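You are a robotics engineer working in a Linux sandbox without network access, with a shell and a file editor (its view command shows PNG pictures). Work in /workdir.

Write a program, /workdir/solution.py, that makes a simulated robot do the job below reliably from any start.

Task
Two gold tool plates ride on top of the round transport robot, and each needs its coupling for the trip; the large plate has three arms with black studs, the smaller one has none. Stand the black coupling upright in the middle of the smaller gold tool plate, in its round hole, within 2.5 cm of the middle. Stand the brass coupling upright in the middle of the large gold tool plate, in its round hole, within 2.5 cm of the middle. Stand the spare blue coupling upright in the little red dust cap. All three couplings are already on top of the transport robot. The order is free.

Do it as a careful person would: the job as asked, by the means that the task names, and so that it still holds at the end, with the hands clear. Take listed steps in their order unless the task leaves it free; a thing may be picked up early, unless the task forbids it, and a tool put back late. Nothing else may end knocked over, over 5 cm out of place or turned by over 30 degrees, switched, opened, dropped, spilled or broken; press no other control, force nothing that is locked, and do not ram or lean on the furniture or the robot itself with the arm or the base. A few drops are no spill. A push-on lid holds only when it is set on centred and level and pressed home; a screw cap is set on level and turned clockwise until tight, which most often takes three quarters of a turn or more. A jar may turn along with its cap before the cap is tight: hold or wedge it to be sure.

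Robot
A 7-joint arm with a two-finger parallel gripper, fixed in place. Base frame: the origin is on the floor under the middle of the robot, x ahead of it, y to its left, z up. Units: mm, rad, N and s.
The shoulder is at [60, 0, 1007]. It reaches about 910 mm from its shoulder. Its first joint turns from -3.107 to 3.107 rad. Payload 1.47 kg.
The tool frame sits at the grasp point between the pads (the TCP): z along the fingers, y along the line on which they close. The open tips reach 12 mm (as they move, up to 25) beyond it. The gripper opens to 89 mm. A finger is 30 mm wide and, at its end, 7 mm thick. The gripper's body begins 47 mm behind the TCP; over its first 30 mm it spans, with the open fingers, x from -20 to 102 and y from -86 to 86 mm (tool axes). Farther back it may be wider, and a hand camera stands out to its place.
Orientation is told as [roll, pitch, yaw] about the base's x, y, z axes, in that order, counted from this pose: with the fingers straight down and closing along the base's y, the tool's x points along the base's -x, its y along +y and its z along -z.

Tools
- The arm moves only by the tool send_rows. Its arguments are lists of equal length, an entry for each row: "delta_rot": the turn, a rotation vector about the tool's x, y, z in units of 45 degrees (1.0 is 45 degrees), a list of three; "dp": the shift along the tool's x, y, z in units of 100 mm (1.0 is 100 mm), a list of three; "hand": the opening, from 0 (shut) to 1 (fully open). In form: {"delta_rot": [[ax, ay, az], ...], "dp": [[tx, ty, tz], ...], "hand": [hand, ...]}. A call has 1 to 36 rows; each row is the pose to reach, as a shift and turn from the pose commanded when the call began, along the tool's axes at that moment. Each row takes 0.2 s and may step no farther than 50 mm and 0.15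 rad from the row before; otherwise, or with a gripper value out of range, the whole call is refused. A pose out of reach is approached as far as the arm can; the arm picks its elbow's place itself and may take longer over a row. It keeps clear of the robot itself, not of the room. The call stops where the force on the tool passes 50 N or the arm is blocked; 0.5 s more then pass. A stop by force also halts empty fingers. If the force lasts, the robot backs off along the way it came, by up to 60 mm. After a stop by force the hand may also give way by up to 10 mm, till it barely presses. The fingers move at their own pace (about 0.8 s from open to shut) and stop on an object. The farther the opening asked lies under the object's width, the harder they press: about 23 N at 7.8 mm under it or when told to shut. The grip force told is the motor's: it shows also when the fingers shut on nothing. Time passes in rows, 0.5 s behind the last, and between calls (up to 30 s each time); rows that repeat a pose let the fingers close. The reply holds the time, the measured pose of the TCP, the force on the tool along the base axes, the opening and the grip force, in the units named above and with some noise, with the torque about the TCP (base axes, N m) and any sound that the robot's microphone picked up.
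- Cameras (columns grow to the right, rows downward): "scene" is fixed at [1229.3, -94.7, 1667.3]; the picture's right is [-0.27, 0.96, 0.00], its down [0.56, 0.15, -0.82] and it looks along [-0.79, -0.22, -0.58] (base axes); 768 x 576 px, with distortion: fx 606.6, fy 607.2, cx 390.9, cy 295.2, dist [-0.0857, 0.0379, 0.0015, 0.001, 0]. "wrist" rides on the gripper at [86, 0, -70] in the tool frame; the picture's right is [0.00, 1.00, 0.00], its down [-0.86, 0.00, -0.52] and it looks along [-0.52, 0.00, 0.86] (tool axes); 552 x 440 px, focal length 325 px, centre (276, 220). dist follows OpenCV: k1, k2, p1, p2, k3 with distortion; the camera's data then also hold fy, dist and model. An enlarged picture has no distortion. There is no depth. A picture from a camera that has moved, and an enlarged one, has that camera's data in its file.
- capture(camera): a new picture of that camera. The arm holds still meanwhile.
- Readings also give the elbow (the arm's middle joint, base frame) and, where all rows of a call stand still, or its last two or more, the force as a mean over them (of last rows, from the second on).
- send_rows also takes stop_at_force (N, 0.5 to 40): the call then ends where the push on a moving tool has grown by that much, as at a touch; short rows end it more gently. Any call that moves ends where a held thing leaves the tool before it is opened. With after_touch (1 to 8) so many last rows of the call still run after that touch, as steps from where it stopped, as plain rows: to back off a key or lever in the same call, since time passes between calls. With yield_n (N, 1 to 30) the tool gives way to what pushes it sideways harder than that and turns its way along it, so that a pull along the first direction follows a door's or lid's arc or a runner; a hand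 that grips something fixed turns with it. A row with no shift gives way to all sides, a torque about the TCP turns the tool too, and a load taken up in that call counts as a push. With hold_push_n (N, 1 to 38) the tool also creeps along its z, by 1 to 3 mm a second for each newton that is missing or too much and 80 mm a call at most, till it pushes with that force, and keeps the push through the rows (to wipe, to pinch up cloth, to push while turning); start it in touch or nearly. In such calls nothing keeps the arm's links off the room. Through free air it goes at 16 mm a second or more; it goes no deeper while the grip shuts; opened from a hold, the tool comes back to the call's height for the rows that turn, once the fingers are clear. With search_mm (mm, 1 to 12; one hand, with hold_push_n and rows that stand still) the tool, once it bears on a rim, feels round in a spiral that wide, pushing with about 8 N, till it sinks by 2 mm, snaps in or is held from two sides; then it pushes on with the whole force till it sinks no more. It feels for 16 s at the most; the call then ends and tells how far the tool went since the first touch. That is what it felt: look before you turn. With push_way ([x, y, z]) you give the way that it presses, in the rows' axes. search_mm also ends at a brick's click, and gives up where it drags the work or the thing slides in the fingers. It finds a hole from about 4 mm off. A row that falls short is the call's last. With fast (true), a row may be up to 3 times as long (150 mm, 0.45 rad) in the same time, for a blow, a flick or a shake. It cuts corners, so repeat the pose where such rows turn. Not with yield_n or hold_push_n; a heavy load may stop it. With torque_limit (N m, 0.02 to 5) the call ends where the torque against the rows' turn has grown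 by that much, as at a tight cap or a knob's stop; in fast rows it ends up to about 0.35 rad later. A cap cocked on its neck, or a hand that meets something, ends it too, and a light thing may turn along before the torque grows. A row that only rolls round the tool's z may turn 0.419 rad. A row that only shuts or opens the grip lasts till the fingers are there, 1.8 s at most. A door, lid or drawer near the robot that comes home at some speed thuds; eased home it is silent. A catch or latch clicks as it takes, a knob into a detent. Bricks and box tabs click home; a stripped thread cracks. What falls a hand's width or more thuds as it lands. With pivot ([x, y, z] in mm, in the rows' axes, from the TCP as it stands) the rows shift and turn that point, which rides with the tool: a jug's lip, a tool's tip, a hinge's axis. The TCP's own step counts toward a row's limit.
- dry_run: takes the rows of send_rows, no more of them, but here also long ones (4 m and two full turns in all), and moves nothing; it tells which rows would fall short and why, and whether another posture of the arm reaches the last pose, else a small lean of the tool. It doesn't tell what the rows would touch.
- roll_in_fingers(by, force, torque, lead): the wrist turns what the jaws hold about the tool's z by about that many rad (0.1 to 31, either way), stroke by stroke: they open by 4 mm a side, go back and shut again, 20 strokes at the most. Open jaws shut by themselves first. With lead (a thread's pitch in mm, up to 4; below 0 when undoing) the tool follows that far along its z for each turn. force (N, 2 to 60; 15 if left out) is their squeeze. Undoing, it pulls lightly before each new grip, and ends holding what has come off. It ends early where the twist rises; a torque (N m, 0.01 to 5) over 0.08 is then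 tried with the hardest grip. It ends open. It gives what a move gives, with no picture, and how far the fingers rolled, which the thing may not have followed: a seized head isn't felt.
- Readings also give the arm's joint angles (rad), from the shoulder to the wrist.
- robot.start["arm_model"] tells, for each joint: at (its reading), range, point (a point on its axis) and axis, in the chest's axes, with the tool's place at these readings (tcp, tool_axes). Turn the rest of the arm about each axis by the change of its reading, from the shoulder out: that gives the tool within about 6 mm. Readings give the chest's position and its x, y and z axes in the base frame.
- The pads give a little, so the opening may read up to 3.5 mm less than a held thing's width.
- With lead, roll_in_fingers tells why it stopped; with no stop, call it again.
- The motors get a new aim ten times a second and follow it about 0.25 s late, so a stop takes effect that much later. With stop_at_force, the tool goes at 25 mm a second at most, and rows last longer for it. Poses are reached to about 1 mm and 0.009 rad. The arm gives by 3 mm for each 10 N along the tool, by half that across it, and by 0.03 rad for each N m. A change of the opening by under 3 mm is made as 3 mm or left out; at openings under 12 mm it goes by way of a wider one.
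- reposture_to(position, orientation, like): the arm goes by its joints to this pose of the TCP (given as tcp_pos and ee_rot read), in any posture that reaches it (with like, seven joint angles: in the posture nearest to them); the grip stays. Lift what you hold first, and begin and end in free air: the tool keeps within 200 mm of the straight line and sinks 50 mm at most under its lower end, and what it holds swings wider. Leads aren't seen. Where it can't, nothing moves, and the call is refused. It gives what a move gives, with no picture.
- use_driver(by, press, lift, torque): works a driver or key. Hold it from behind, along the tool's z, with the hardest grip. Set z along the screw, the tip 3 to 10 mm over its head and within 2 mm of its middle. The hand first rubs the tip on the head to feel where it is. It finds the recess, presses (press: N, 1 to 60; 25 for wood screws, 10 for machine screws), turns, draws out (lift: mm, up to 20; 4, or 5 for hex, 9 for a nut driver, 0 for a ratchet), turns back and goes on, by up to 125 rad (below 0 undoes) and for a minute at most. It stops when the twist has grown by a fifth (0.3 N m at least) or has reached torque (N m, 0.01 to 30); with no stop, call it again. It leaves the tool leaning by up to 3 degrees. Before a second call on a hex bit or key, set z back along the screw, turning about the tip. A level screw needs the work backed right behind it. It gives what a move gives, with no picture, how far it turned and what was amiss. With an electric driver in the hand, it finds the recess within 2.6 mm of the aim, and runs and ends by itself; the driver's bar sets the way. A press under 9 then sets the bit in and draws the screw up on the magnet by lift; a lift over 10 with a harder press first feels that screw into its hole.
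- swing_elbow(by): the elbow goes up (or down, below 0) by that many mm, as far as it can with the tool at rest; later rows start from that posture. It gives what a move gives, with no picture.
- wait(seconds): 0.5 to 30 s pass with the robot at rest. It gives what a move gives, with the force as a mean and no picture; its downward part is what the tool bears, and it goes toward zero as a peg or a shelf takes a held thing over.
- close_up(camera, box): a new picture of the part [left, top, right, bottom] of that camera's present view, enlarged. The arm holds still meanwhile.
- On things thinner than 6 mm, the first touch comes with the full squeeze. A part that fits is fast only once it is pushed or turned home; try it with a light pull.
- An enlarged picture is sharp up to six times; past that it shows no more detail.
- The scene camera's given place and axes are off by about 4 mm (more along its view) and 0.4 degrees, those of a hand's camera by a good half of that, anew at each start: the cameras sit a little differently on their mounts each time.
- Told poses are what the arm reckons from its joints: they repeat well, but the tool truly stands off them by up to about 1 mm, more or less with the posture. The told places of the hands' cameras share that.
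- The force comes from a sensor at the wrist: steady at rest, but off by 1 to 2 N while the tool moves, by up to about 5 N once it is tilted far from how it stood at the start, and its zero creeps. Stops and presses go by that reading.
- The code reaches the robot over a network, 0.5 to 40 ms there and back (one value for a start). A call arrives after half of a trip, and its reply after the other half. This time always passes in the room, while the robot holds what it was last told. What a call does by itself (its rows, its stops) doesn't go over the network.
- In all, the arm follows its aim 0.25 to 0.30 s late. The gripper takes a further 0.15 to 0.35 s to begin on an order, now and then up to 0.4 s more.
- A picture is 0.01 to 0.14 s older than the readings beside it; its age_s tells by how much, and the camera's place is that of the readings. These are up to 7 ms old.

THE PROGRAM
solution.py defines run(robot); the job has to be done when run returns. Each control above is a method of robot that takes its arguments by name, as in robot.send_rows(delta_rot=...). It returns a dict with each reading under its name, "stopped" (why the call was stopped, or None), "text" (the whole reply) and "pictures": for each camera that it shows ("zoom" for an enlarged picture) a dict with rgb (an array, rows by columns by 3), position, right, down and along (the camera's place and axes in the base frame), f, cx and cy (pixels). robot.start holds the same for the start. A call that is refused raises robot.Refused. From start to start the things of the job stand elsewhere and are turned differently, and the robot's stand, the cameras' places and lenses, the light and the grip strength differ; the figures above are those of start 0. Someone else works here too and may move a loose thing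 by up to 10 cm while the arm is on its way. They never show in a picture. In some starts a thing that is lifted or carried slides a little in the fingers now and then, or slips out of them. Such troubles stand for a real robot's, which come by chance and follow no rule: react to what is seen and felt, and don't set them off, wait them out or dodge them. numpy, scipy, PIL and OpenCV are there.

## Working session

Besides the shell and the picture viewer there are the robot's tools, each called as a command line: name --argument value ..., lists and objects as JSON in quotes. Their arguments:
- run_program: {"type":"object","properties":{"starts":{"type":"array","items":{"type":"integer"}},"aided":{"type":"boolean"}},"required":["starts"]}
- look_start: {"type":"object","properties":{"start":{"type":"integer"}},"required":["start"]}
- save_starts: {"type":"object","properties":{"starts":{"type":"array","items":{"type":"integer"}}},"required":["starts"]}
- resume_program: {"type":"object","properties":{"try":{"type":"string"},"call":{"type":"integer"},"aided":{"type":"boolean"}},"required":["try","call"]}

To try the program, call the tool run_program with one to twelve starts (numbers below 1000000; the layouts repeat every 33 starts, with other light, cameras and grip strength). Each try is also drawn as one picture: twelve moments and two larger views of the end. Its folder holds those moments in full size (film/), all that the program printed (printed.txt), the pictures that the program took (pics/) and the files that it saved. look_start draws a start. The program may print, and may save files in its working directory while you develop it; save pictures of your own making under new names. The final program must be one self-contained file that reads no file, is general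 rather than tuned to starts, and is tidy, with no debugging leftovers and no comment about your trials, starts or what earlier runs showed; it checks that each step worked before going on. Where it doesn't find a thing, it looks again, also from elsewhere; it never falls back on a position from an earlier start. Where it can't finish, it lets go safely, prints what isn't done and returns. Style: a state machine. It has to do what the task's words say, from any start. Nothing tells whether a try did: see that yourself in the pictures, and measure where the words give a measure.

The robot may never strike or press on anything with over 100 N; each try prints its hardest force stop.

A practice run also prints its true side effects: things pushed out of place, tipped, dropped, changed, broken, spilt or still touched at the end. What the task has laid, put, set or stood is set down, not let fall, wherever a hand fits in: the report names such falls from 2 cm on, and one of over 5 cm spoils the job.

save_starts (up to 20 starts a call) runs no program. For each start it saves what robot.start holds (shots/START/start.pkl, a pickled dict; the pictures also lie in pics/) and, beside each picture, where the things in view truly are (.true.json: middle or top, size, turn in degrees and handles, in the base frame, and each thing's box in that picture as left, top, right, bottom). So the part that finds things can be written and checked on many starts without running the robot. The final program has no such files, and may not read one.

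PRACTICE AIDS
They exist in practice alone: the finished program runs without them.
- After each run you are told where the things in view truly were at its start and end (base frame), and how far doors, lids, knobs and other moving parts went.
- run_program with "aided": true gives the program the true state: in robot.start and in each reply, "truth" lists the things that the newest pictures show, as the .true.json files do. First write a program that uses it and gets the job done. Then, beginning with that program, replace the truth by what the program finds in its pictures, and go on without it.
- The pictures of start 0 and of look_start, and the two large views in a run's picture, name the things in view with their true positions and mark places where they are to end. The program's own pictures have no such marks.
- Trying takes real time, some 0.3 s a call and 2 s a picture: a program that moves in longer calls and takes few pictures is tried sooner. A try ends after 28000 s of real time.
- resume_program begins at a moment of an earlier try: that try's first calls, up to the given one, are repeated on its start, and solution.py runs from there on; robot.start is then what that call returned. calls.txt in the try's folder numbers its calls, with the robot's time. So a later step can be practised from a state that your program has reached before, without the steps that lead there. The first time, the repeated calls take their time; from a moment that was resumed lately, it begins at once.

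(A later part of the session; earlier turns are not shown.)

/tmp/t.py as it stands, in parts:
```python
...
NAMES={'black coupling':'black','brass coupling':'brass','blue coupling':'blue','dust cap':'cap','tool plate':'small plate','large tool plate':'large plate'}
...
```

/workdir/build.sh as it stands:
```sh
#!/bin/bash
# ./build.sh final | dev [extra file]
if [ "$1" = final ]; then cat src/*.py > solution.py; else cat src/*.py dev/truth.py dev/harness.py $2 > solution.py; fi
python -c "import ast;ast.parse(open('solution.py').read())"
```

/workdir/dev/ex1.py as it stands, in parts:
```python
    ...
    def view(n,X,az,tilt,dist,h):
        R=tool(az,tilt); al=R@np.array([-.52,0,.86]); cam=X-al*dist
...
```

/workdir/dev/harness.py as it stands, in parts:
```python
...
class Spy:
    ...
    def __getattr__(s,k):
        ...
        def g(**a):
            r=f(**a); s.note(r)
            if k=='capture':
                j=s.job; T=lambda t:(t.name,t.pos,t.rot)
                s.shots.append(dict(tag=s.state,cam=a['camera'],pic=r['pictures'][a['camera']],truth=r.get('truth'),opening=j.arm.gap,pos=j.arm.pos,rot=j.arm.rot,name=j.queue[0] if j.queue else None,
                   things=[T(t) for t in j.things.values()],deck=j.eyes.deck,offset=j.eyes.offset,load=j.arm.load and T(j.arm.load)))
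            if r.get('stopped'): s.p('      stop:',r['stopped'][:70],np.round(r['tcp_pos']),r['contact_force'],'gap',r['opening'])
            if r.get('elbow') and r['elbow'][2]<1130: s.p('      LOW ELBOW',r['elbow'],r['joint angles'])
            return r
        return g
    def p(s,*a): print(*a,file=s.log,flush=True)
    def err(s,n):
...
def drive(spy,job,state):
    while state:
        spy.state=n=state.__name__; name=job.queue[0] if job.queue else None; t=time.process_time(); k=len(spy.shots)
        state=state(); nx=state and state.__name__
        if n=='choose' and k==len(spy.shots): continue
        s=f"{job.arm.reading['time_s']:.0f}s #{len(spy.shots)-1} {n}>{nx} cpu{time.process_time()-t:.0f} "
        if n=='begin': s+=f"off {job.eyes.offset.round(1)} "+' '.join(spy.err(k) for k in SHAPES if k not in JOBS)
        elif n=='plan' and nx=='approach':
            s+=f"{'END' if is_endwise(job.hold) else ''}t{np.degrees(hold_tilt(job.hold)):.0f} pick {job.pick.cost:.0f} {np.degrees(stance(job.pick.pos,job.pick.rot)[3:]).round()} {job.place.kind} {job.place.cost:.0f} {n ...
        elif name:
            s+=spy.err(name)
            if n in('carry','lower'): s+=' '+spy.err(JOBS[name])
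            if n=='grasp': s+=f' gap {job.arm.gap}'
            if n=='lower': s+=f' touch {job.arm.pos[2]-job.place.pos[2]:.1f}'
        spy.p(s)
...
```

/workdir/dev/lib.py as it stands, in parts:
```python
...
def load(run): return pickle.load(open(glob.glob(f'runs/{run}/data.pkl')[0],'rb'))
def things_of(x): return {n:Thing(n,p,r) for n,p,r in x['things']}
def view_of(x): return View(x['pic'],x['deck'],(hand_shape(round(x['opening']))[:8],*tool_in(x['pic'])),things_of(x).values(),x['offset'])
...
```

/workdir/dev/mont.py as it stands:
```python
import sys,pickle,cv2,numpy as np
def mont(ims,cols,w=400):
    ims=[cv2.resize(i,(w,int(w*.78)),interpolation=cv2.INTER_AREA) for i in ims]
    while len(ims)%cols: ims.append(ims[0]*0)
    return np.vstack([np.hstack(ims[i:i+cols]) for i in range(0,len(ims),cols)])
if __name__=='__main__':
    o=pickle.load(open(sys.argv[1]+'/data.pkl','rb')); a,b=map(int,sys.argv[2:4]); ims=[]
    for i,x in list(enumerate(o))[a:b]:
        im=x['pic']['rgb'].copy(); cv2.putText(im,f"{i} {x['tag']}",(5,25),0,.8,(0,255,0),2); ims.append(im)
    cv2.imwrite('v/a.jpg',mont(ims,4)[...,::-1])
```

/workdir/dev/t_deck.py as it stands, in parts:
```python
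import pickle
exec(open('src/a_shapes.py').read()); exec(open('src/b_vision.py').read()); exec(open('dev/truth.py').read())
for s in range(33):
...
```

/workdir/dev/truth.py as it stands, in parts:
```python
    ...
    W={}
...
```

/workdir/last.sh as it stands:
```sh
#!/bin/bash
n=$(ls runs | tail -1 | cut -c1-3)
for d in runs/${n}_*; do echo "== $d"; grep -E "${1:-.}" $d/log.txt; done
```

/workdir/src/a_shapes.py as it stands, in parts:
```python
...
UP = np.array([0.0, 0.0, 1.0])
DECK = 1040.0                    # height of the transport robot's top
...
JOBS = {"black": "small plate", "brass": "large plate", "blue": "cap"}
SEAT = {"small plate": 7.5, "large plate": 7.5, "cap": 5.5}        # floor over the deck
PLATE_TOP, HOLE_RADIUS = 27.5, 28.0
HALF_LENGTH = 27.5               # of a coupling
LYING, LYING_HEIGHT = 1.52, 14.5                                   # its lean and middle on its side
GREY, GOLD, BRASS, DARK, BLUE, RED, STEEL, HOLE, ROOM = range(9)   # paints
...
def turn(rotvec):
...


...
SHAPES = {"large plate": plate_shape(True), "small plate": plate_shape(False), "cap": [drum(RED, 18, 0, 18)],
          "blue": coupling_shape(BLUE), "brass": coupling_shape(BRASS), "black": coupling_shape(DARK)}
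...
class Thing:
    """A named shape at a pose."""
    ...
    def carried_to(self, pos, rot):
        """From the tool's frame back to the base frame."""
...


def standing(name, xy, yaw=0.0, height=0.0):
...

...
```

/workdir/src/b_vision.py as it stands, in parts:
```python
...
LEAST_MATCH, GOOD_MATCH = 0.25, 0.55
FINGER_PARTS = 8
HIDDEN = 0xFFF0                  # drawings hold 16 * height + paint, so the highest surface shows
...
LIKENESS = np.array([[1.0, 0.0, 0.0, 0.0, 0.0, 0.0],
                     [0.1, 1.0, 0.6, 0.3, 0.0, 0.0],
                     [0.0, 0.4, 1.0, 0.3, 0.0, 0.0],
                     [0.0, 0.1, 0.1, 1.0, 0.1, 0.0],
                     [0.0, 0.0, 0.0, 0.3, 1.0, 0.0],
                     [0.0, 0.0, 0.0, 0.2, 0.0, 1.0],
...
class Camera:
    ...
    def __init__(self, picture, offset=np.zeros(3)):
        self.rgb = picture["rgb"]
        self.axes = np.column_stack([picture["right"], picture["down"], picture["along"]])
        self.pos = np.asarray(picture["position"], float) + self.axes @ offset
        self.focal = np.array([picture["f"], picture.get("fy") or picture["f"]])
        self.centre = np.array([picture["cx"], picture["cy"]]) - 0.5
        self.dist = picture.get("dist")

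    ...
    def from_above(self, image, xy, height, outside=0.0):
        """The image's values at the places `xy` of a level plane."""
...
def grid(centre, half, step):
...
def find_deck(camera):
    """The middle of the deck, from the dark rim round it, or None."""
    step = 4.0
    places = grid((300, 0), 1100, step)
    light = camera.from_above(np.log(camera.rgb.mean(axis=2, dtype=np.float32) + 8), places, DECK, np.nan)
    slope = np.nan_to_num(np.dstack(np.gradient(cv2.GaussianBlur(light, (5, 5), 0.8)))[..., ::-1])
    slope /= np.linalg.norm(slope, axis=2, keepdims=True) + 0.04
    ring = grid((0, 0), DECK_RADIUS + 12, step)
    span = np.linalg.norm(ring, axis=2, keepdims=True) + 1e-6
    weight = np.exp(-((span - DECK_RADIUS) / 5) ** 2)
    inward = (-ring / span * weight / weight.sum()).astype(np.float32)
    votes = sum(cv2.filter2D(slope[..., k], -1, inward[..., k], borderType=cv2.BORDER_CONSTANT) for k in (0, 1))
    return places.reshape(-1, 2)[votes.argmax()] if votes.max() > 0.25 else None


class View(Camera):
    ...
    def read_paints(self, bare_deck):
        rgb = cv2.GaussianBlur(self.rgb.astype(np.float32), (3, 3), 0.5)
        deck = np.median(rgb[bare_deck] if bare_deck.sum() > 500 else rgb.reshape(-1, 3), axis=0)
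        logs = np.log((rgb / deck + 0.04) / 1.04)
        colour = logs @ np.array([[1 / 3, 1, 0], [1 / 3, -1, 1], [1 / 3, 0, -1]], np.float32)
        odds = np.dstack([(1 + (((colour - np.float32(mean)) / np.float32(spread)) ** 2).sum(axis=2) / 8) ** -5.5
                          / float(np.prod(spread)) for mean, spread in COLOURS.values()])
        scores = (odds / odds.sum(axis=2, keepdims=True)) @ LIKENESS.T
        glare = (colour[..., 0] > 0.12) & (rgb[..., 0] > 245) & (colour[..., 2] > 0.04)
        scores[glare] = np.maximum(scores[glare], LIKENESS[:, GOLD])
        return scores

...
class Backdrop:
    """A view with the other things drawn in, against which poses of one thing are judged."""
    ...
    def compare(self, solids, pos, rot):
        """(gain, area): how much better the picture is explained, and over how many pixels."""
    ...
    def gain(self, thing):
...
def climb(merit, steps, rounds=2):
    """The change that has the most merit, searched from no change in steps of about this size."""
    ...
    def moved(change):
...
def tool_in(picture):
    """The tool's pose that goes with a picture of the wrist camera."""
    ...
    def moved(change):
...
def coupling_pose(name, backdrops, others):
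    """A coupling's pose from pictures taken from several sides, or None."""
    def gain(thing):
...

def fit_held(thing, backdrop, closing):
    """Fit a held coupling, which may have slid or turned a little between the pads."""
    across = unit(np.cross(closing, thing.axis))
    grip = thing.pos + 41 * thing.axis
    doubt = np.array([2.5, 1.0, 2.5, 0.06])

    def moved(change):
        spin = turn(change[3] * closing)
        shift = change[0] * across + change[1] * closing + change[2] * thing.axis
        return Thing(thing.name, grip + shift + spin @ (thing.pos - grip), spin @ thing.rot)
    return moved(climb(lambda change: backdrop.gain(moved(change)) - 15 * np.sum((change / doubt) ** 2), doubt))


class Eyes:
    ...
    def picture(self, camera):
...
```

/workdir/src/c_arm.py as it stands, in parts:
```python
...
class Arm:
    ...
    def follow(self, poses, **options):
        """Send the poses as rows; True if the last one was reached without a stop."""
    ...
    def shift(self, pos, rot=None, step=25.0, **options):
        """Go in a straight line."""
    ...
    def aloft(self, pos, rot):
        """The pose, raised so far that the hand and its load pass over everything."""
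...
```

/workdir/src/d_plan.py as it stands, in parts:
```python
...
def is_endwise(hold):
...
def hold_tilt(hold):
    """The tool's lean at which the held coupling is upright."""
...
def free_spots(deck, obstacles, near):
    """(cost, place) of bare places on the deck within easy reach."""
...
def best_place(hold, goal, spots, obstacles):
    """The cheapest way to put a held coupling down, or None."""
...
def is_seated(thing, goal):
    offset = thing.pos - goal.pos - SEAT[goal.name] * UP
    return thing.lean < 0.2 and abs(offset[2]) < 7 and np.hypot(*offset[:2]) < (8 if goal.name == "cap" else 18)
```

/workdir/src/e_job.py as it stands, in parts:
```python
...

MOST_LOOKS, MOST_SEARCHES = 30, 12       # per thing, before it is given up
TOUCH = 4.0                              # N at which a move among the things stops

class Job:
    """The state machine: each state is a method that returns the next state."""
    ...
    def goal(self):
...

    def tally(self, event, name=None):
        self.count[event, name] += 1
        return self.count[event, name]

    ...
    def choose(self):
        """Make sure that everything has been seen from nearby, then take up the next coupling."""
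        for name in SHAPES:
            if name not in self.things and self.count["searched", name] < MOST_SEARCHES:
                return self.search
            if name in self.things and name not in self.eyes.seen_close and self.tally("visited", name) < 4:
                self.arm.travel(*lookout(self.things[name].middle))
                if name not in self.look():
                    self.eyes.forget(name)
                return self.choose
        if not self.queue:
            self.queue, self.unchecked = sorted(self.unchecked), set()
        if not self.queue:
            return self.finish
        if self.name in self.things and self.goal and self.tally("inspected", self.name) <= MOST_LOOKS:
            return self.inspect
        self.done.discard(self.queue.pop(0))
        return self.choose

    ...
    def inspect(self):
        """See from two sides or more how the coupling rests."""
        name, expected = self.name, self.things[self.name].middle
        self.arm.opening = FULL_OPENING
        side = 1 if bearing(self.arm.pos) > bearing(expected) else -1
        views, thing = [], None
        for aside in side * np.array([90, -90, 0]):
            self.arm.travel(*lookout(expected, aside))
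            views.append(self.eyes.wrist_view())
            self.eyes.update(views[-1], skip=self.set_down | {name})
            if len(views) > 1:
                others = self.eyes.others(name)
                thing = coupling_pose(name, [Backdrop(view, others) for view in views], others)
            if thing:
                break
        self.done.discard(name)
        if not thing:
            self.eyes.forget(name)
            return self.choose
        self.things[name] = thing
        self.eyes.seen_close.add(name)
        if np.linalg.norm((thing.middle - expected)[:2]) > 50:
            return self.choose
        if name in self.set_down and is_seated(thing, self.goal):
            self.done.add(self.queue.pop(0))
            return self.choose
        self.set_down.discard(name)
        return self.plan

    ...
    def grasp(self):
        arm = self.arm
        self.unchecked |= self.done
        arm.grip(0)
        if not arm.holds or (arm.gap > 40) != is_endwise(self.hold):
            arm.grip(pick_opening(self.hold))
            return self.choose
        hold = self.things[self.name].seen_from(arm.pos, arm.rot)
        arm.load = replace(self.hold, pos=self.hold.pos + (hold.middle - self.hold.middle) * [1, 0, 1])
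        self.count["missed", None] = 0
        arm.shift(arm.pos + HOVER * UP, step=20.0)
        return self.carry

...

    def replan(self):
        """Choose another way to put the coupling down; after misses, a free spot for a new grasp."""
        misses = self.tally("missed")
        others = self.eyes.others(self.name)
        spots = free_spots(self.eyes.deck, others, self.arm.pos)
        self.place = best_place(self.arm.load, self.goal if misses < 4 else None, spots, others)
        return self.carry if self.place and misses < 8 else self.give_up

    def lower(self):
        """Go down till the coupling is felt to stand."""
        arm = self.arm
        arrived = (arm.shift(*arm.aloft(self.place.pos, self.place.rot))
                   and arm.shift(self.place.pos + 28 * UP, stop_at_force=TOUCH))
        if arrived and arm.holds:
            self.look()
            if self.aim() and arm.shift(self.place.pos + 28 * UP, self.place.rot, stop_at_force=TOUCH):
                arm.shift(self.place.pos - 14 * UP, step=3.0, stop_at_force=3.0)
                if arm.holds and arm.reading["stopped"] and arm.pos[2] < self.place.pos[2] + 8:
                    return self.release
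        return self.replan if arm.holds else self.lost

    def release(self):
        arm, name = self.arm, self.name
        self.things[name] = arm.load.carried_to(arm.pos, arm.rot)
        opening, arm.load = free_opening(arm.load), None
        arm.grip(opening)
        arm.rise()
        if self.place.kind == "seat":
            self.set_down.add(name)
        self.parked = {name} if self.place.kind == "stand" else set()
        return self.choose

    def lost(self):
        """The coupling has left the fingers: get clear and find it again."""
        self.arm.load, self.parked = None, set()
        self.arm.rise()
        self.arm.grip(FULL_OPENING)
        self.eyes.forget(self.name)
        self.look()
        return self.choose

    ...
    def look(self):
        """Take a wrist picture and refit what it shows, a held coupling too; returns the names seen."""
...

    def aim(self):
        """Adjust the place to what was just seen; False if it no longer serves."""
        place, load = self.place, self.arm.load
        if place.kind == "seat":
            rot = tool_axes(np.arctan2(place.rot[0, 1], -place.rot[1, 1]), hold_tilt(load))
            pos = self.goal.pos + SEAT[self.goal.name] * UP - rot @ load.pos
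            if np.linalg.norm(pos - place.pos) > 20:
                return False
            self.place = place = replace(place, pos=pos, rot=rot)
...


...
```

View /workdir/v/a.jpg

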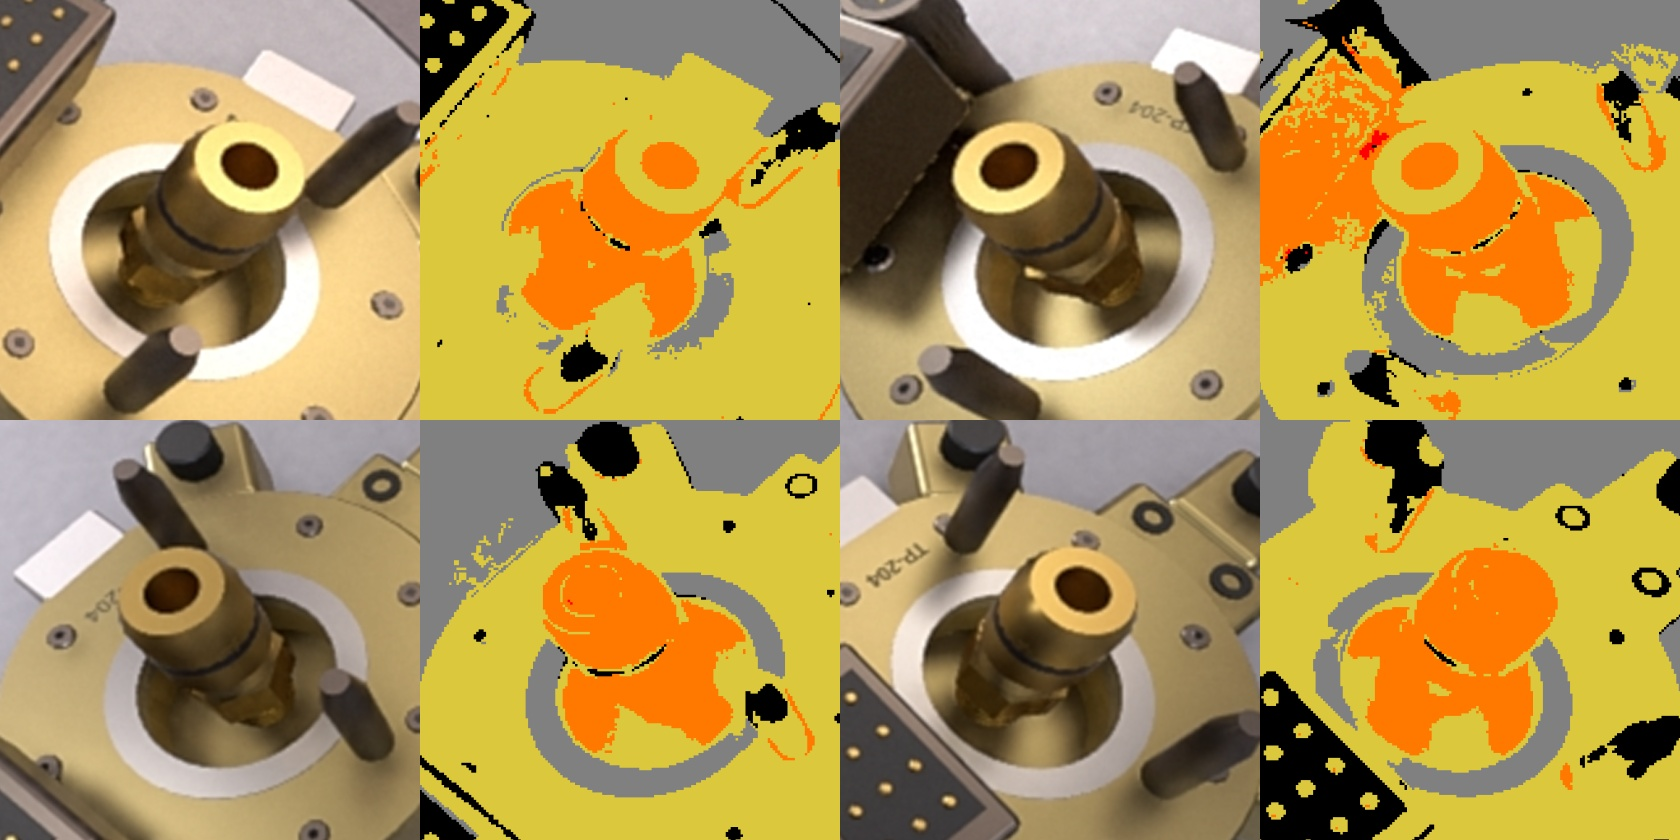

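```bash
cd /workdir; python - <<'E'
import re
p='src/b_vision.py'; s=open(p).read()
s=s.replace('''        self.rgb = picture["rgb"]
''','''        self.rgb = picture["rgb"]
        self.light = np.log(self.rgb.mean(axis=2, dtype=np.float32) + 8)
''')
s=s.replace('''camera.from_above(np.log(camera.rgb.mean(axis=2, dtype=np.float32) + 8), places, DECK, np.nan)''','''camera.from_above(camera.light, places, DECK, np.nan)''')
s=s.replace('''def fit_held(''','''def mouth_contrast(views, places, height):
    """How much darker a bore at each place is than its end face, on the side and in the view that shows it least."""
    offsets = grid((0, 0), 12, places[0, 1, 0] - places[0, 0, 0])
    span = np.linalg.norm(offsets, axis=2)
    sectors = (np.arctan2(offsets[..., 1], offsets[..., 0]) // (np.pi / 3)) % 6
    bore, faces = span < 5, [(span > 7.5) & (span < 11) & (sectors == k) for k in range(6)]
    lights = [view.from_above(view.light, places, height) for view in views]
    return np.min([cv2.filter2D(light, -1, face / face.sum() - bore / bore.sum())
                   for light in lights for face in faces], axis=0)


def seated_pose(name, goal, views):
    """The coupling upright on the goal's floor, if the views agree on its mouth at that height; else None."""
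    places = grid(goal.pos, 32, 0.5)
    contrast = mouth_contrast(views, places, DECK + SEAT[goal.name] + 2 * HALF_LENGTH)
    if contrast.max() < LEAST_CONTRAST:
        return None
    return standing(name, places.reshape(-1, 2)[contrast.argmax()], height=SEAT[goal.name])


def fit_held(''')
s=s.replace('''FINGER_PARTS = 8''','''LEAST_CONTRAST = 0.3
FINGER_PARTS = 8''')
open(p,'w').write(s)
E
cat > dev/t_mouth.py <<'E'
exec(open('dev/lib.py').read())
for run in sys.argv[1:]:
  for f in sorted(glob.glob(f'runs/{run}')):
    D=load(f[5:]); seen=set()
    for i in range(len(D)-1):
        a,b=D[i],D[i+1]
        if a['tag']!='inspect' or b['tag']!='inspect' or a['name']!=b['name']: continue
        n=a['name']; W=things_of(b); g=W.get(JOBS[n]); tr={NAMES.get(t['name']):t for t in b['truth'] or []}
        if not g or n not in tr: continue
        if np.linalg.norm(np.array(tr[n]['centre'][:2])-g.pos[:2])>70: continue
        key=(n,tuple(tr[n]['centre']))
        if key in seen: continue
        seen.add(key)
        V=[view_of(a),view_of(b)]; pl=grid(g.pos,32,.5); out=[]
        for dz in (-8,-4,-2,0,2,4,8):
            c=mouth_contrast(V,pl,DECK+SEAT[g.name]+55+dz); out.append(c.max())
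            if dz==0: xy=pl.reshape(-1,2)[c.argmax()]
        print(f[5:],i,n,'z',tr[n]['centre'][2],'tilt',tr[n]['tilt'],np.array(out),'err',(xy-tr[n]['centre'][:2]).round(1),'off',(xy-g.pos[:2]).round(1))
E
python dev/t_mouth.py '012_*'
```

```text
012_start1 15 black z 1075.0 tilt 0 [0.17 1.19 1.59 1.65 1.59 1.23 0.05] err [-1.9  0.1] off [-1.  0.]
012_start1 24 brass z 1075.0 tilt 0 [0.21 1.19 1.36 1.37 1.3  0.83 0.01] err [-1.5  0.3] off [3. 2.]
012_start1 34 blue z 1073.0 tilt 14 [0.02 0.75 0.87 0.87 0.82 0.47 0.  ] err [-5.7 -4.6] off [-6.5 -7.5]
012_start1 52 blue z 1055.0 tilt 85 [0.01 0.   0.   0.   0.   0.   0.  ] err [22.1  7.2] off [-11. -32.]
012_start1 88 blue z 1055.0 tilt 85 [-0.01  0.01  0.01  0.    0.01  0.01  0.  ] err [-22.5 -57.1] off [ 13.5 -30.5]
012_start1 101 blue z 1055.0 tilt 85 [ 0.  0. -0.  0.  0.  0.  0.] err [-35.  -62.8] off [ -4.  -11.5]
012_start1 107 blue z 1055.0 tilt 85 [-0.    0.    0.04  0.05  0.    0.    0.  ] err [-16.1  -8.9] off [16. 32.]
012_start1 184 blue z 1055.0 tilt 85 [ 0. -0.  0.  0.  0.  0.  0.] err [ -7.1 -46.7] off [10.5  1.5]
012_start12 8 black z 1075.0 tilt 0 [-0.01  1.17  1.58  1.63  1.47  0.95  0.16] err [-0.6 -0.2] off [ 1.5 -2.5]
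012_start12 17 brass z 1075.0 tilt 0 [0.07 1.19 1.61 1.63 1.58 1.07 0.17] err [-0.  -0.5] off [ 2.5 -3.5]
012_start12 26 blue z 1073.0 tilt 0 [0.01 1.07 1.38 1.39 1.39 0.94 0.  ] err [ 0.4 -0.6] off [ 1.  -2.5]
```

```bash
cd /workdir; cat > dev/t_held.py <<'E'
exec(open('dev/lib.py').read())
for run in sys.argv[1:]:
  for f in sorted(glob.glob(f'runs/{run}')):
    D=load(f[5:]); prev=None
    for i,x in enumerate(D):
        if x['tag']=='approach': prev=i
        if x['tag']!='carry' or prev!=i-1 or not x['load']: continue
        n=x['name']; L=Thing(*x['load'])
        if is_endwise(L): continue
        tr={NAMES.get(t['name']):t for t in x['truth'] or []}
        W=things_of(x); v=view_of(x); t=L.carried_to(x['pos'],x['rot']); b=Backdrop(v,[w for k,w in W.items() if k!=n])
        g0,a=b.compare(SHAPES[n],t.pos,t.rot); ft=fit_held(t,b,x['rot'][:,1]); c=np.array(tr[n]['centre'])+[0,0,.5]
        print(f[5:],i,n,'tilt %.0f'%np.degrees(hold_tilt(L)),'area',a,'match %.2f'%(g0/a),'dgain %.3f'%((b.gain(ft)-g0)/a),'e0',(t.middle-c).round(1),'efit',(ft.middle-c).round(1),'lean %.0f/%d'%(np.degrees(ft.lean),tr[n]['tilt']))
E
python dev/t_held.py '012_*'
```

```text
012_start1 13 black tilt 50 area 4964 match 0.22 dgain 0.005 e0 [0.1 0.3 0.5] efit [-0.2  0.9  1.3] lean 1/1
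012_start1 22 brass tilt 35 area 5372 match 0.66 dgain 0.069 e0 [-0.1 -1.4 -0.5] efit [-1.  -0.3 -2.4] lean 3/1
012_start1 32 blue tilt 10 area 7355 match 0.91 dgain 0.021 e0 [-1.  -0.6 -0.5] efit [-2.3 -1.1 -2.8] lean 1/0
012_start1 57 blue tilt 55 area 5496 match 0.90 dgain 0.050 e0 [ 0.5 -0.6 -0.5] efit [-0.2  0.2 -1. ] lean 2/2
012_start1 72 blue tilt 10 area 7364 match 0.81 dgain 0.062 e0 [-0.5 -1.2 -1.5] efit [-2.   0.1 -2.4] lean 1/1
012_start1 119 blue tilt 50 area 5402 match 0.77 dgain 0.220 e0 [ 1.6  0.5 -2.5] efit [-1.2  0.2 -2.5] lean 1/4
012_start1 140 blue tilt 10 area 7373 match 0.84 dgain 0.021 e0 [-1.  -0.7  0.5] efit [-2.5 -0.9 -2.3] lean 1/0
012_start1 153 blue tilt 10 area 7461 match 0.83 dgain 0.018 e0 [-0.7  0.2  0.5] efit [-1.9 -0.2 -2. ] lean 0/1
012_start1 168 blue tilt 10 area 7391 match 0.82 dgain 0.035 e0 [-1.5  1.  -0.5] efit [-1.6  0.1 -2.3] lean 1/0
012_start1 189 blue tilt 55 area 5492 match 0.98 dgain 0.023 e0 [ 0.3  0.4 -6.5] efit [ 0.1  1.  -4.2] lean 1/2
012_start1 204 blue tilt 10 area 7445 match 0.83 dgain 0.008 e0 [-2.  -0.  -1.5] efit [-2.4 -0.  -2.6] lean 1/0
012_start1 225 blue tilt 10 area 7370 match 0.84 dgain 0.018 e0 [-1.1  0.3 -0.5] efit [-2.5  0.3 -2.4] lean 1/0
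012_start1 246 blue tilt 50 area 5371 match 0.93 dgain 0.057 e0 [ 0.7  0.4 -2.5] efit [-0.2  0.7 -2.2] lean 1/2
012_start1 261 blue tilt 10 area 7531 match 0.83 dgain 0.021 e0 [-0.8 -0.4 -0.5] efit [-1.6  0.  -2. ] lean 1/0
012_start1 272 blue tilt 10 area 7343 match 0.84 dgain 0.015 e0 [-0.7 -0.1 -0.5] efit [-1.2 -0.8 -1.4] lean 1/0
012_start1 287 blue tilt 70 area 6371 match 0.87 dgain 0.026 e0 [-0.8  0.1 -1.5] efit [ 0.1  0.6 -1.8] lean 3/2
012_start1 314 blue tilt 55 area 5495 match 0.77 dgain 0.160 e0 [0.8 0.5 0.5] efit [-1.1  0.1 -1.6] lean 2/4
012_start1 329 blue tilt 10 area 7439 match 0.87 dgain 0.028 e0 [-0.7 -0.2 -0.5] efit [-1.9 -0.2 -2.9] lean 0/0
012_start12 6 black tilt 30 area 5982 match 0.76 dgain 0.028 e0 [ 0.3  1.  -0.5] efit [-0.2  0.2 -1. ] lean 0/0
012_start12 15 brass tilt 35 area 5598 match 0.54 dgain 0.025 e0 [1.2 0.1 0.5] efit [-0.2  0.3 -0.3] lean 3/0
012_start12 24 blue tilt 10 area 7723 match 0.85 dgain 0.061 e0 [ 0.1 -0.2 -1.5] efit [-1.3  1.1 -2.6] lean 1/1
```

```bash
cd /workdir; python - <<'E'
p='src/b_vision.py'; s=open(p).read()
s=s.replace('''    return standing(name, places.reshape(-1, 2)[contrast.argmax()], height=SEAT[goal.name])
''','''    return standing(name, places[contrast > 0.8 * contrast.max()].mean(axis=0), height=SEAT[goal.name])
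''')
s=s.replace('''    """Fit a held coupling, which may have slid or turned a little between the pads."""''','''    """Refit a held coupling if the picture clearly shows that it slid or turned between the pads."""''')
s=s.replace('''    return moved(climb(lambda change: backdrop.gain(moved(change)) - 15 * np.sum((change / doubt) ** 2), doubt))
''','''    gain, area = backdrop.compare(SHAPES[thing.name], thing.pos, thing.rot)
    fit = moved(climb(lambda change: backdrop.gain(moved(change)) - 0.01 * area * np.sum((change / doubt) ** 2), doubt))
    return fit if backdrop.gain(fit) > gain + 0.08 * area else thing
''')
s=s.replace('''        scores[glare] = np.maximum(scores[glare], LIKENESS[:, GOLD])''','''        scores[glare] = np.maximum(scores[glare], LIKENESS[:, [GOLD, BRASS]].max(axis=1))''')
open(p,'w').write(s)

p='src/d_plan.py'; s=open(p).read()
s=s.replace('(8 if goal.name == "cap" else 18)','(6 if goal.name == "cap" else 18)')
open(p,'w').write(s)

p='src/a_shapes.py'; s=open(p).read()
s=s.replace('''HALF_LENGTH = 27.5 ''','''CAP_PLAY = 5.5                   # between a coupling's foot and the cap's wall
HALF_LENGTH = 27.5 ''')
s=s.replace('\n\n\n\n\n@lru','\n\n\n@lru')
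open(p,'w').write(s)

p='src/e_job.py'; s=open(p).read()
s=s.replace('''        views, thing = [], None
''','''        views, seated, thing = [], None, None
''')
s=s.replace('''            if len(views) > 1:
                others = self.eyes.others(name)
                thing = coupling_pose(name, [Backdrop(view, others) for view in views], others)
            if thing:
                break
''','''            if len(views) < 2:
                continue
            if np.linalg.norm((expected - self.goal.pos)[:2]) < 40:
                seated = seated_pose(name, self.goal, views[-2:])
            if seated and is_seated(seated, self.goal):
                thing = seated
                break
            others = self.eyes.others(name)
            thing = coupling_pose(name, [Backdrop(view, others) for view in views], others)
            if thing and name not in self.set_down:
                break
''')
s=s.replace('''is_seated(thing, self.goal):
            self.done.add''','''is_seated(seated or thing, self.goal):
            self.done.add''')
s=s.replace('''            if self.aim() and arm.shift(self.place.pos + 28 * UP, self.place.rot, stop_at_force=TOUCH):
                arm.shift(self.place.pos - 14 * UP, step=3.0, stop_at_force=3.0)
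                if arm.holds and arm.reading["stopped"] and arm.pos[2] < self.place.pos[2] + 8:
                    return self.release
        return self.replan if arm.holds else self.lost
''','''            if (self.aim() and arm.shift(self.place.pos + 28 * UP, self.place.rot, stop_at_force=TOUCH)
                    and self.touch_down()):
                return self.stir if self.place.kind == "seat" and self.goal.name == "cap" else self.release
        return self.replan if arm.holds else self.lost

    def stir(self):
        """Nudge the cap's wall on four sides with the foot, which centres the cap under the coupling."""
        arm = self.arm
        middle = np.r_[self.place.pos[:2], arm.pos[2] + 4]
        strokes = [(0, 0), (1, 0), (0, 0), (-1, 0), (0, 0), (0, 1), (0, 0), (0, -1), (0, 0)]
        arm.follow([(middle + CAP_PLAY * np.array([x, y, 0]), self.place.rot)
                    for x, y in strokes for _ in range(3 if x or y else 1)], stop_at_force=2 * TOUCH)
        if arm.shift(middle) and self.touch_down():
            return self.release
        return self.replan if arm.holds else self.lost
''')
s=s.replace('''    def aim(self):''','''    def touch_down(self):
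        """Feel for the floor of the place; False if the coupling meets something else, or nothing."""
        arm = self.arm
        arm.shift(self.place.pos - 14 * UP, step=3.0, stop_at_force=3.0)
        return arm.holds and arm.reading["stopped"] and arm.pos[2] < self.place.pos[2] + 8

    def aim(self):''')
open(p,'w').write(s)

p='dev/harness.py'; s=open(p).read()
s=s.replace('''if n=='lower': s+=''','''if n in('lower','stir'): s+=''')
s=s.replace('''            if n in('carry','lower'): s+=' '+spy.err(JOBS[name])''','''            if n in('carry','lower'): s+=' '+spy.err(JOBS[name])+spy.slide(name)
            if n=='approach': spy.base=spy.local(name)''')
s=s.replace('''    def p(s,*a)''','''    def local(s,n):
        if n not in s.raw or s.shots[-1]['cam']!='wrist': return None
        pos,rot=tool_in(s.shots[-1]['pic']); return rot.T@(np.array(s.raw[n]['centre'])-pos)
    def slide(s,n):
        a=s.local(n); b=getattr(s,'base',None)
        if a is None or b is None or not s.job.arm.holds: return ''
        d=a-b
        return f' SLID {d.round(1)}' if np.hypot(d[0],d[2])>2.2 else ''
    def p(s,*a)''')
open(p,'w').write(s)
E
cat > dev/x_play.py <<'E'

def prepare(spy,job):
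    job.queue=['blue']
    def stir():
        arm=job.arm; mid=np.r_[job.place.pos[:2],arm.pos[2]+4]; arm.shift(mid)
        for a in np.radians([0,180,90,270,45,225,135,315,20,200,110,290]):
            d=np.array([np.cos(a),np.sin(a),0])
            arm.follow([(mid,arm.rot)]+[(mid+5*d,arm.rot)]+[(mid+9*d,arm.rot)]*3); job.eyes.picture('wrist')
            c=np.array(spy.raw['blue']['centre'])-np.array(spy.raw['cap'].get('centre') or spy.raw['cap']['top'])
            spy.p('dir',round(np.degrees(a)),'play',round(c@d,1),c,spy.raw['cap'].get('tilt'),arm.reading['contact_force'])
        arm.shift(mid)
        return Job.stir(job)
    job.stir=stir
    return job.begin
E
./build.sh dev dev/x_play.py
```

```text
(no output)
```

run_program --starts '[0,12]' --aided true

```text
start 0: the program ran to its end; ended at 104 s after 74 calls; force stops 0; side effects: none; picture: runs/013_start0/film.png
truly, at the start (base frame, mm): black coupling middle [530.0, -201.0, 1067.0], turned -119.0 degrees; tool plate middle [780.0, -301.0, 1070.0], turned 45.0 degrees; brass coupling middle [348.0, -497.0, 1067.0], turned -37.0 degrees; large tool plate middle [566.0, -543.0, 1070.0], turned 7.0 degrees; blue coupling middle [412.0, -346.0, 1067.0], turned -87.0 degrees; dust cap top [606.0, -199.0, 1044.0], turned 71.0 degrees
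truly, at the end (base frame, mm): black coupling middle [530.0, -201.0, 1067.0], turned -119.0 degrees; tool plate middle [780.0, -301.0, 1070.0], turned 45.0 degrees; brass coupling middle [348.0, -497.0, 1067.0], turned -37.0 degrees; large tool plate middle [566.0, -543.0, 1070.0], turned 7.0 degrees; blue coupling middle [606.0, -199.0, 1073.0], turned 156.0 degrees; dust cap top [606.0, -200.0, 1044.0], turned 73.0 degrees; dust cap middle [606.0, -200.0, 1049.0], turned 73.0 degrees
truly, parts that move: transport robot stop button slides from 0 (shut) to 8 (open) mm: 0 at the start, 0 to 0 on the way, 0 at the end
Not done: the black coupling does not stand in the small plate.
Not done: the brass coupling does not stand in the large plate.

start 12: the program ran to its end; ended at 77 s after 60 calls; force stops 0; side effects: none; picture: runs/013_start12/film.png
truly, at the start (base frame, mm): black coupling middle [537.0, -247.0, 1067.0], turned -15.0 degrees; tool plate middle [683.0, -235.0, 1070.0], turned -175.0 degrees; brass coupling middle [390.0, -191.0, 1067.0], turned -115.0 degrees; large tool plate middle [567.0, -495.0, 1070.0], turned 16.0 degrees; blue coupling middle [630.0, -115.0, 1067.0], turned -96.0 degrees; dust cap top [389.0, -395.0, 1044.0], turned 6.0 degrees; dust cap middle [389.0, -395.0, 1049.0], turned 6.0 degrees
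truly, at the end (base frame, mm): black coupling middle [537.0, -247.0, 1067.0], turned -15.0 degrees; tool plate middle [683.0, -235.0, 1070.0], turned -175.0 degrees; brass coupling middle [390.0, -191.0, 1067.0], turned -115.0 degrees; large tool plate middle [567.0, -495.0, 1070.0], turned 16.0 degrees; blue coupling middle [389.0, -396.0, 1073.0], turned -135.0 degrees; dust cap top [388.0, -397.0, 1044.0], turned 11.0 degrees; dust cap middle [388.0, -397.0, 1049.0], turned 11.0 degrees
truly, parts that move: transport robot stop button slides from 0 (shut) to 8 (open) mm: 0 at the start, 0 to 0 on the way, 0 at the end; transport robot power switch turns from 0 (shut) to 90 (open) degrees: 90 at the start, 90 to 90 on the way, 90 at the end; load booking button slides from 0 (shut) to 4 (open) mm: -0 at the start, -0 to -0 on the way, -0 at the end
Not done: the black coupling does not stand in the small plate.
Not done: the brass coupling does not stand in the large plate.
```

```bash
cd /workdir; ./last.sh | cut -c1-200 | head -70
```

```text
== runs/013_start0
12s #0 begin>choose cpu5 off [-2.9  2.7  0.1] large plate e[-0.5 -0.8] small plate e[-0.3  0.1] cap e[ 0.1 -0.4]
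16s #2 inspect>plan cpu2 blue@[ 412 -347 1068] e[ 0.4 -0.5  0. ] lean 0/0
16s #2 plan>approach cpu0 t10 pick 0 [  0. -10.   0.] seat 0 [ -0. -10.  -0.]
25s #5 approach>grasp cpu1 blue@[ 411 -346 1068] e[-0.5  0.1  0. ] lean 0/0
      stop: stopped in row 5: the held thing left the tool; the commanded pose is  [ 410. -345. 1176.] [0.0, 0.2, 0.2] gap 0.0
28s #5 grasp>carry cpu0 blue@[ 411 -346 1068] e[ 19.5 -41.9  12. ] lean 0/87 gap 0.0
28s #5 carry>lost cpu0 blue@[ 411 -346 1068] e[ 19.5 -41.9  12. ] lean 0/87 cap e[ 0.2 -0.3]
30s #6 lost>choose cpu0 blue@[ 392 -303 1054] e[-0.9 -0.5 -1. ] lean 87/85 az 117
35s #8 inspect>plan cpu2 blue@[ 393 -304 1054] e[ 0.  -0.6 -1. ] lean 87/85 az 118
35s #8 plan>approach cpu2 t50 pick 6 [-13. -35. 159.] seat 2 [ -0. -50.   0.]
50s #11 approach>grasp cpu2 blue@[ 394 -305 1054] e[ 0.7 -2.2 -1. ] lean 87/85 az 116
53s #11 grasp>carry cpu0 blue@[ 394 -305 1054] e[  0.7  -2.2 -80. ] lean 87/85 az 116 gap 30.0
59s #12 carry>lower cpu0 blue@[ 532 -172 1153] e[ 0.2 -1.1 -1.2] lean 1/2 cap e[ 0.6 -0.7]
      stop: stopped in row 13: the force on the tool changed by as much as was ask [ 593. -195. 1093.] [0.2, -0.5, 0.8] gap 29.5
68s #13 lower>stir cpu0 blue@[ 607 -200 1101] e[-0.4 -0.7 27.5] lean 0/1 cap e[ 0.6 -0.7] SLID [-22.8  -1.3  18.2] touch -0.3
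dir 0 play 3.0 [ 3.  0. 28.] 0 [-0.2, -0.5, -0.6]
dir 180 play 5.0 [-5.  1. 28.] 0 [0.0, -0.6, -0.7]
dir 90 play 4.0 [ 0.  4. 28.] 0 [-0.1, -0.6, -0.6]
dir 270 play 3.0 [ 1. -3. 28.] 0 [0.0, -0.6, -0.9]
dir 45 play 3.5 [ 2.  3. 28.] 0 [0.0, -0.8, -0.7]
dir 225 play 4.2 [-3. -3. 28.] 0 [0.0, -0.3, -0.8]
dir 135 play 4.2 [-2.  4. 28.] 0 [0.1, -0.6, -0.6]
dir 315 play 3.5 [ 3. -2. 28.] 0 [0.2, -0.5, -0.7]
dir 20 play 2.9 [ 2.  3. 29.] 0 [0.1, -0.6, -0.7]
dir 200 play 5.0 [-5. -1. 28.] 0 [0.0, -0.7, -0.8]
dir 110 play 4.1 [-1.  4. 29.] 0 [0.0, -0.7, -0.9]
dir 290 play 3.2 [ 1. -3. 28.] 0 [0.0, -0.5, -0.7]
      stop: stopped in row 6: the force on the tool changed by as much as was aske [ 593. -194. 1093.] [-0.1, -0.3, 0.6] gap 29.5
94s #25 stir>release cpu0 blue@[ 607 -200 1101] e[ 0.6 -0.7 26.5] lean 0/1 touch 0.0
97s #25 release>choose cpu0 blue@[ 606 -199 1073] e[ 0.1 -0.3 -0.5] lean 0/0
101s #27 inspect>choose cpu1 blue@[ 607 -200 1073] e[ 1.2 -0.6 -0.5] lean 0/0
104s #27 finish>report cpu0 
104s #27 report>None cpu0 
RESULT [('black', 266.4, 1067.0, 0), ('brass', 231.9, 1067.0, 0), ('blue', 1.0, 1073.0, 0)]
== runs/013_start12
10s #0 begin>choose cpu4 off [-0.   1.3 -0.6] large plate e[-0.3  0.7] small plate e[-1.8 -0.4] cap e[ 0.4 -0.3]
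15s #2 inspect>plan cpu2 blue@[ 630 -115 1068] e[ 0.3 -0.2  0. ] lean 0/0
15s #2 plan>approach cpu0 t10 pick 0 [ -0. -10.  -0.] seat 0 [ -0. -10.   0.]
24s #5 approach>grasp cpu1 blue@[ 629 -115 1068] e[-0.7 -0.1  0. ] lean 0/0
28s #5 grasp>carry cpu0 blue@[ 629 -115 1068] e[ -0.7   0.9 -81. ] lean 0/1 gap 30.1
32s #6 carry>lower cpu0 blue@[ 361 -361 1153] e[ 0.6  0.2 -0.5] lean 0/1 cap e[-0.1 -0.3]
      stop: stopped in row 13: the force on the tool changed by as much as was ask [ 389. -395. 1101.] [0.3, -0.2, 0.6] gap 29.4
40s #7 lower>stir cpu0 blue@[ 389 -395 1101] e[-1.1  0.7 27.5] lean 0/1 cap e[ 0.  -0.4] SLID [-4.9  0.3 28.5] touch 0.1
dir 0 play 4.0 [ 4. -1. 28.] 0 [0.2, -0.2, -0.7]
dir 180 play 5.0 [-5. -1. 29.] 0 [0.0, -0.1, -0.6]
dir 90 play 4.0 [ 2.  4. 28.] 0 [0.1, -0.3, -0.7]
dir 270 play 4.0 [ 1. -4. 28.] 0 [0.1, 0.0, -0.8]
dir 45 play 3.5 [ 2.  3. 28.] 0 [0.1, -0.2, -0.7]
dir 225 play 4.2 [-4. -2. 28.] 0 [0.2, -0.4, -0.7]
dir 135 play 4.2 [-2.  4. 29.] 0 [0.1, -0.3, -0.7]
dir 315 play 4.2 [ 3. -3. 28.] 0 [0.2, -0.2, -0.7]
dir 20 play 3.5 [ 3.  2. 28.] 0 [-0.1, -0.4, -0.7]
dir 200 play 4.1 [-4. -1. 29.] 0 [0.2, -0.2, -0.6]
dir 110 play 2.8 [ 0.  3. 28.] 0 [0.1, -0.2, -0.7]
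dir 290 play 4.4 [ 2. -4. 28.] 0 [0.1, -0.1, -0.7]
      stop: stopped in row 6: the force on the tool changed by as much as was aske [ 388. -395. 1101.] [0.3, -0.3, 0.6] gap 29.4
68s #19 stir>release cpu0 blue@[ 389 -395 1101] e[-0.1  0.7 27.5] lean 0/1 touch 0.1
71s #19 release>choose cpu0 blue@[ 389 -396 1073] e[-0.4  0.1 -0.4] lean 0/0
75s #21 inspect>choose cpu1 blue@[ 389 -396 1073] e[ 0.1 -0.5 -0.5] lean 0/0
77s #21 finish>report cpu0 
77s #21 report>None cpu0 
RESULT [('black', 155.2, 1067.0, 0), ('brass', 354.5, 1067.0, 0), ('blue', 1.4, 1073.0, 0)]
```

```bash
cd /workdir; python - <<'E'
p='src/a_shapes.py'; s=open(p).read()
s=s.replace('CAP_PLAY = 5.5 ','CAP_PLAY = 4.0 ')
open(p,'w').write(s)
p='src/e_job.py'; s=open(p).read()
old=s[s.index('    def replan(self):'):s.index('    def release(self):')]
new='''    def replan(self):
        """Choose another way to put the coupling down; every third time a free spot, for a new grasp."""
        misses = self.tally("missed", self.name)
        others = self.eyes.others(self.name)
        spots = free_spots(self.eyes.deck, others, self.arm.pos)
        self.place = best_place(self.arm.load, self.goal if misses % 3 else None, spots, others)
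        return self.carry if self.place and misses < MOST_MISSES else self.give_up

    def lower(self):
        """Go down till the coupling is felt to stand."""
        arm = self.arm
        arrived = (arm.shift(*arm.aloft(self.place.pos, self.place.rot))
                   and arm.shift(self.place.pos + 28 * UP, stop_at_force=TOUCH))
        if arrived and arm.holds:
            self.look()
            if self.aim() and arm.shift(self.place.pos + 28 * UP, self.place.rot, stop_at_force=TOUCH):
                into_cap = self.place.kind == "seat" and self.goal.name == "cap"
                if self.touch_down():
                    return self.stir if into_cap else self.release
                if into_cap and arm.holds and arm.reading["stopped"]:
                    return self.feel
        return self.replan if arm.holds else self.lost

    def feel(self):
        """The foot has met the cap's rim: try a little to each side."""
        arm, aimed = self.arm, self.place
        for angle in np.radians([0, 180, 60, 240, 120, 300]):
            self.place = replace(aimed, pos=aimed.pos + CAP_PLAY * aimed.rot[:, 1] @ turn(angle * UP))
            if not (arm.holds and arm.shift(arm.pos + 4 * UP) and arm.shift(np.r_[self.place.pos[:2], arm.pos[2]])):
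                break
            if self.touch_down():
                return self.stir
        return self.replan if arm.holds else self.lost

    def stir(self):
        """Nudge the cap's wall on four sides with the foot, which centres the cap under the coupling."""
        arm = self.arm
        middle = np.r_[self.place.pos[:2], arm.pos[2] + 4]
        strokes = [(0, 0), (1, 0), (0, 0), (-1, 0), (0, 0), (0, 1), (0, 0), (0, -1), (0, 0)]
        arm.follow([(middle + CAP_PLAY * np.array([x, y, 0]), self.place.rot)
                    for x, y in strokes for _ in range(3 if x or y else 1)], stop_at_force=2 * TOUCH)
        if arm.shift(middle) and self.touch_down():
            return self.release
        return self.replan if arm.holds else self.lost

'''
s=s.replace(old,new)
s=s.replace('''        self.count["missed", None] = 0
''','')
s=s.replace('''MOST_LOOKS, MOST_SEARCHES = 30, 12       # per thing, before it is given up''','''MOST_LOOKS, MOST_SEARCHES, MOST_MISSES = 40, 12, 9       # per thing, before it is given up''')
s=s.replace('''TOUCH = 4.0                              # N at''','''TOUCH = 4.0                      # N at''')
s=s.replace('''        if self.name in self.things and self.goal and self.tally("inspected", self.name) <= MOST_LOOKS:
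            return self.inspect
''','''        hopeful = self.tally("inspected", self.name) <= MOST_LOOKS and self.count["missed", self.name] < MOST_MISSES
        if hopeful and self.name in self.things and self.goal:
            return self.inspect
''')
s=s.replace("def tally(self, event, name=None):","def tally(self, event, name):")
open(p,'w').write(s)
p='dev/harness.py'; s=open(p).read()
s=s.replace('''        if n not in s.raw or s.shots[-1]['cam']!='wrist': return None
        pos,rot=tool_in(s.shots[-1]['pic']); return rot.T@(np.array(s.raw[n]['centre'])-pos)''','''        tr={NAMES.get(t['name']):t for t in s.shots[-1]['truth'] or []}
        if n not in tr or s.shots[-1]['cam']!='wrist': return None
        pos,rot=tool_in(s.shots[-1]['pic']); return rot.T@(np.array(tr[n]['centre'])-pos)''')
s=s.replace("if n in('lower','stir'): s+=","if n in('lower','stir','feel'): s+=")
s=s.replace("if r.get('stopped'): s.p","if r.get('stopped') and not (a.get('stop_at_force')==3 and 'changed by' in r['stopped']): s.p")
open(p,'w').write(s)
E
./build.sh dev
```

```text
(no output)
```

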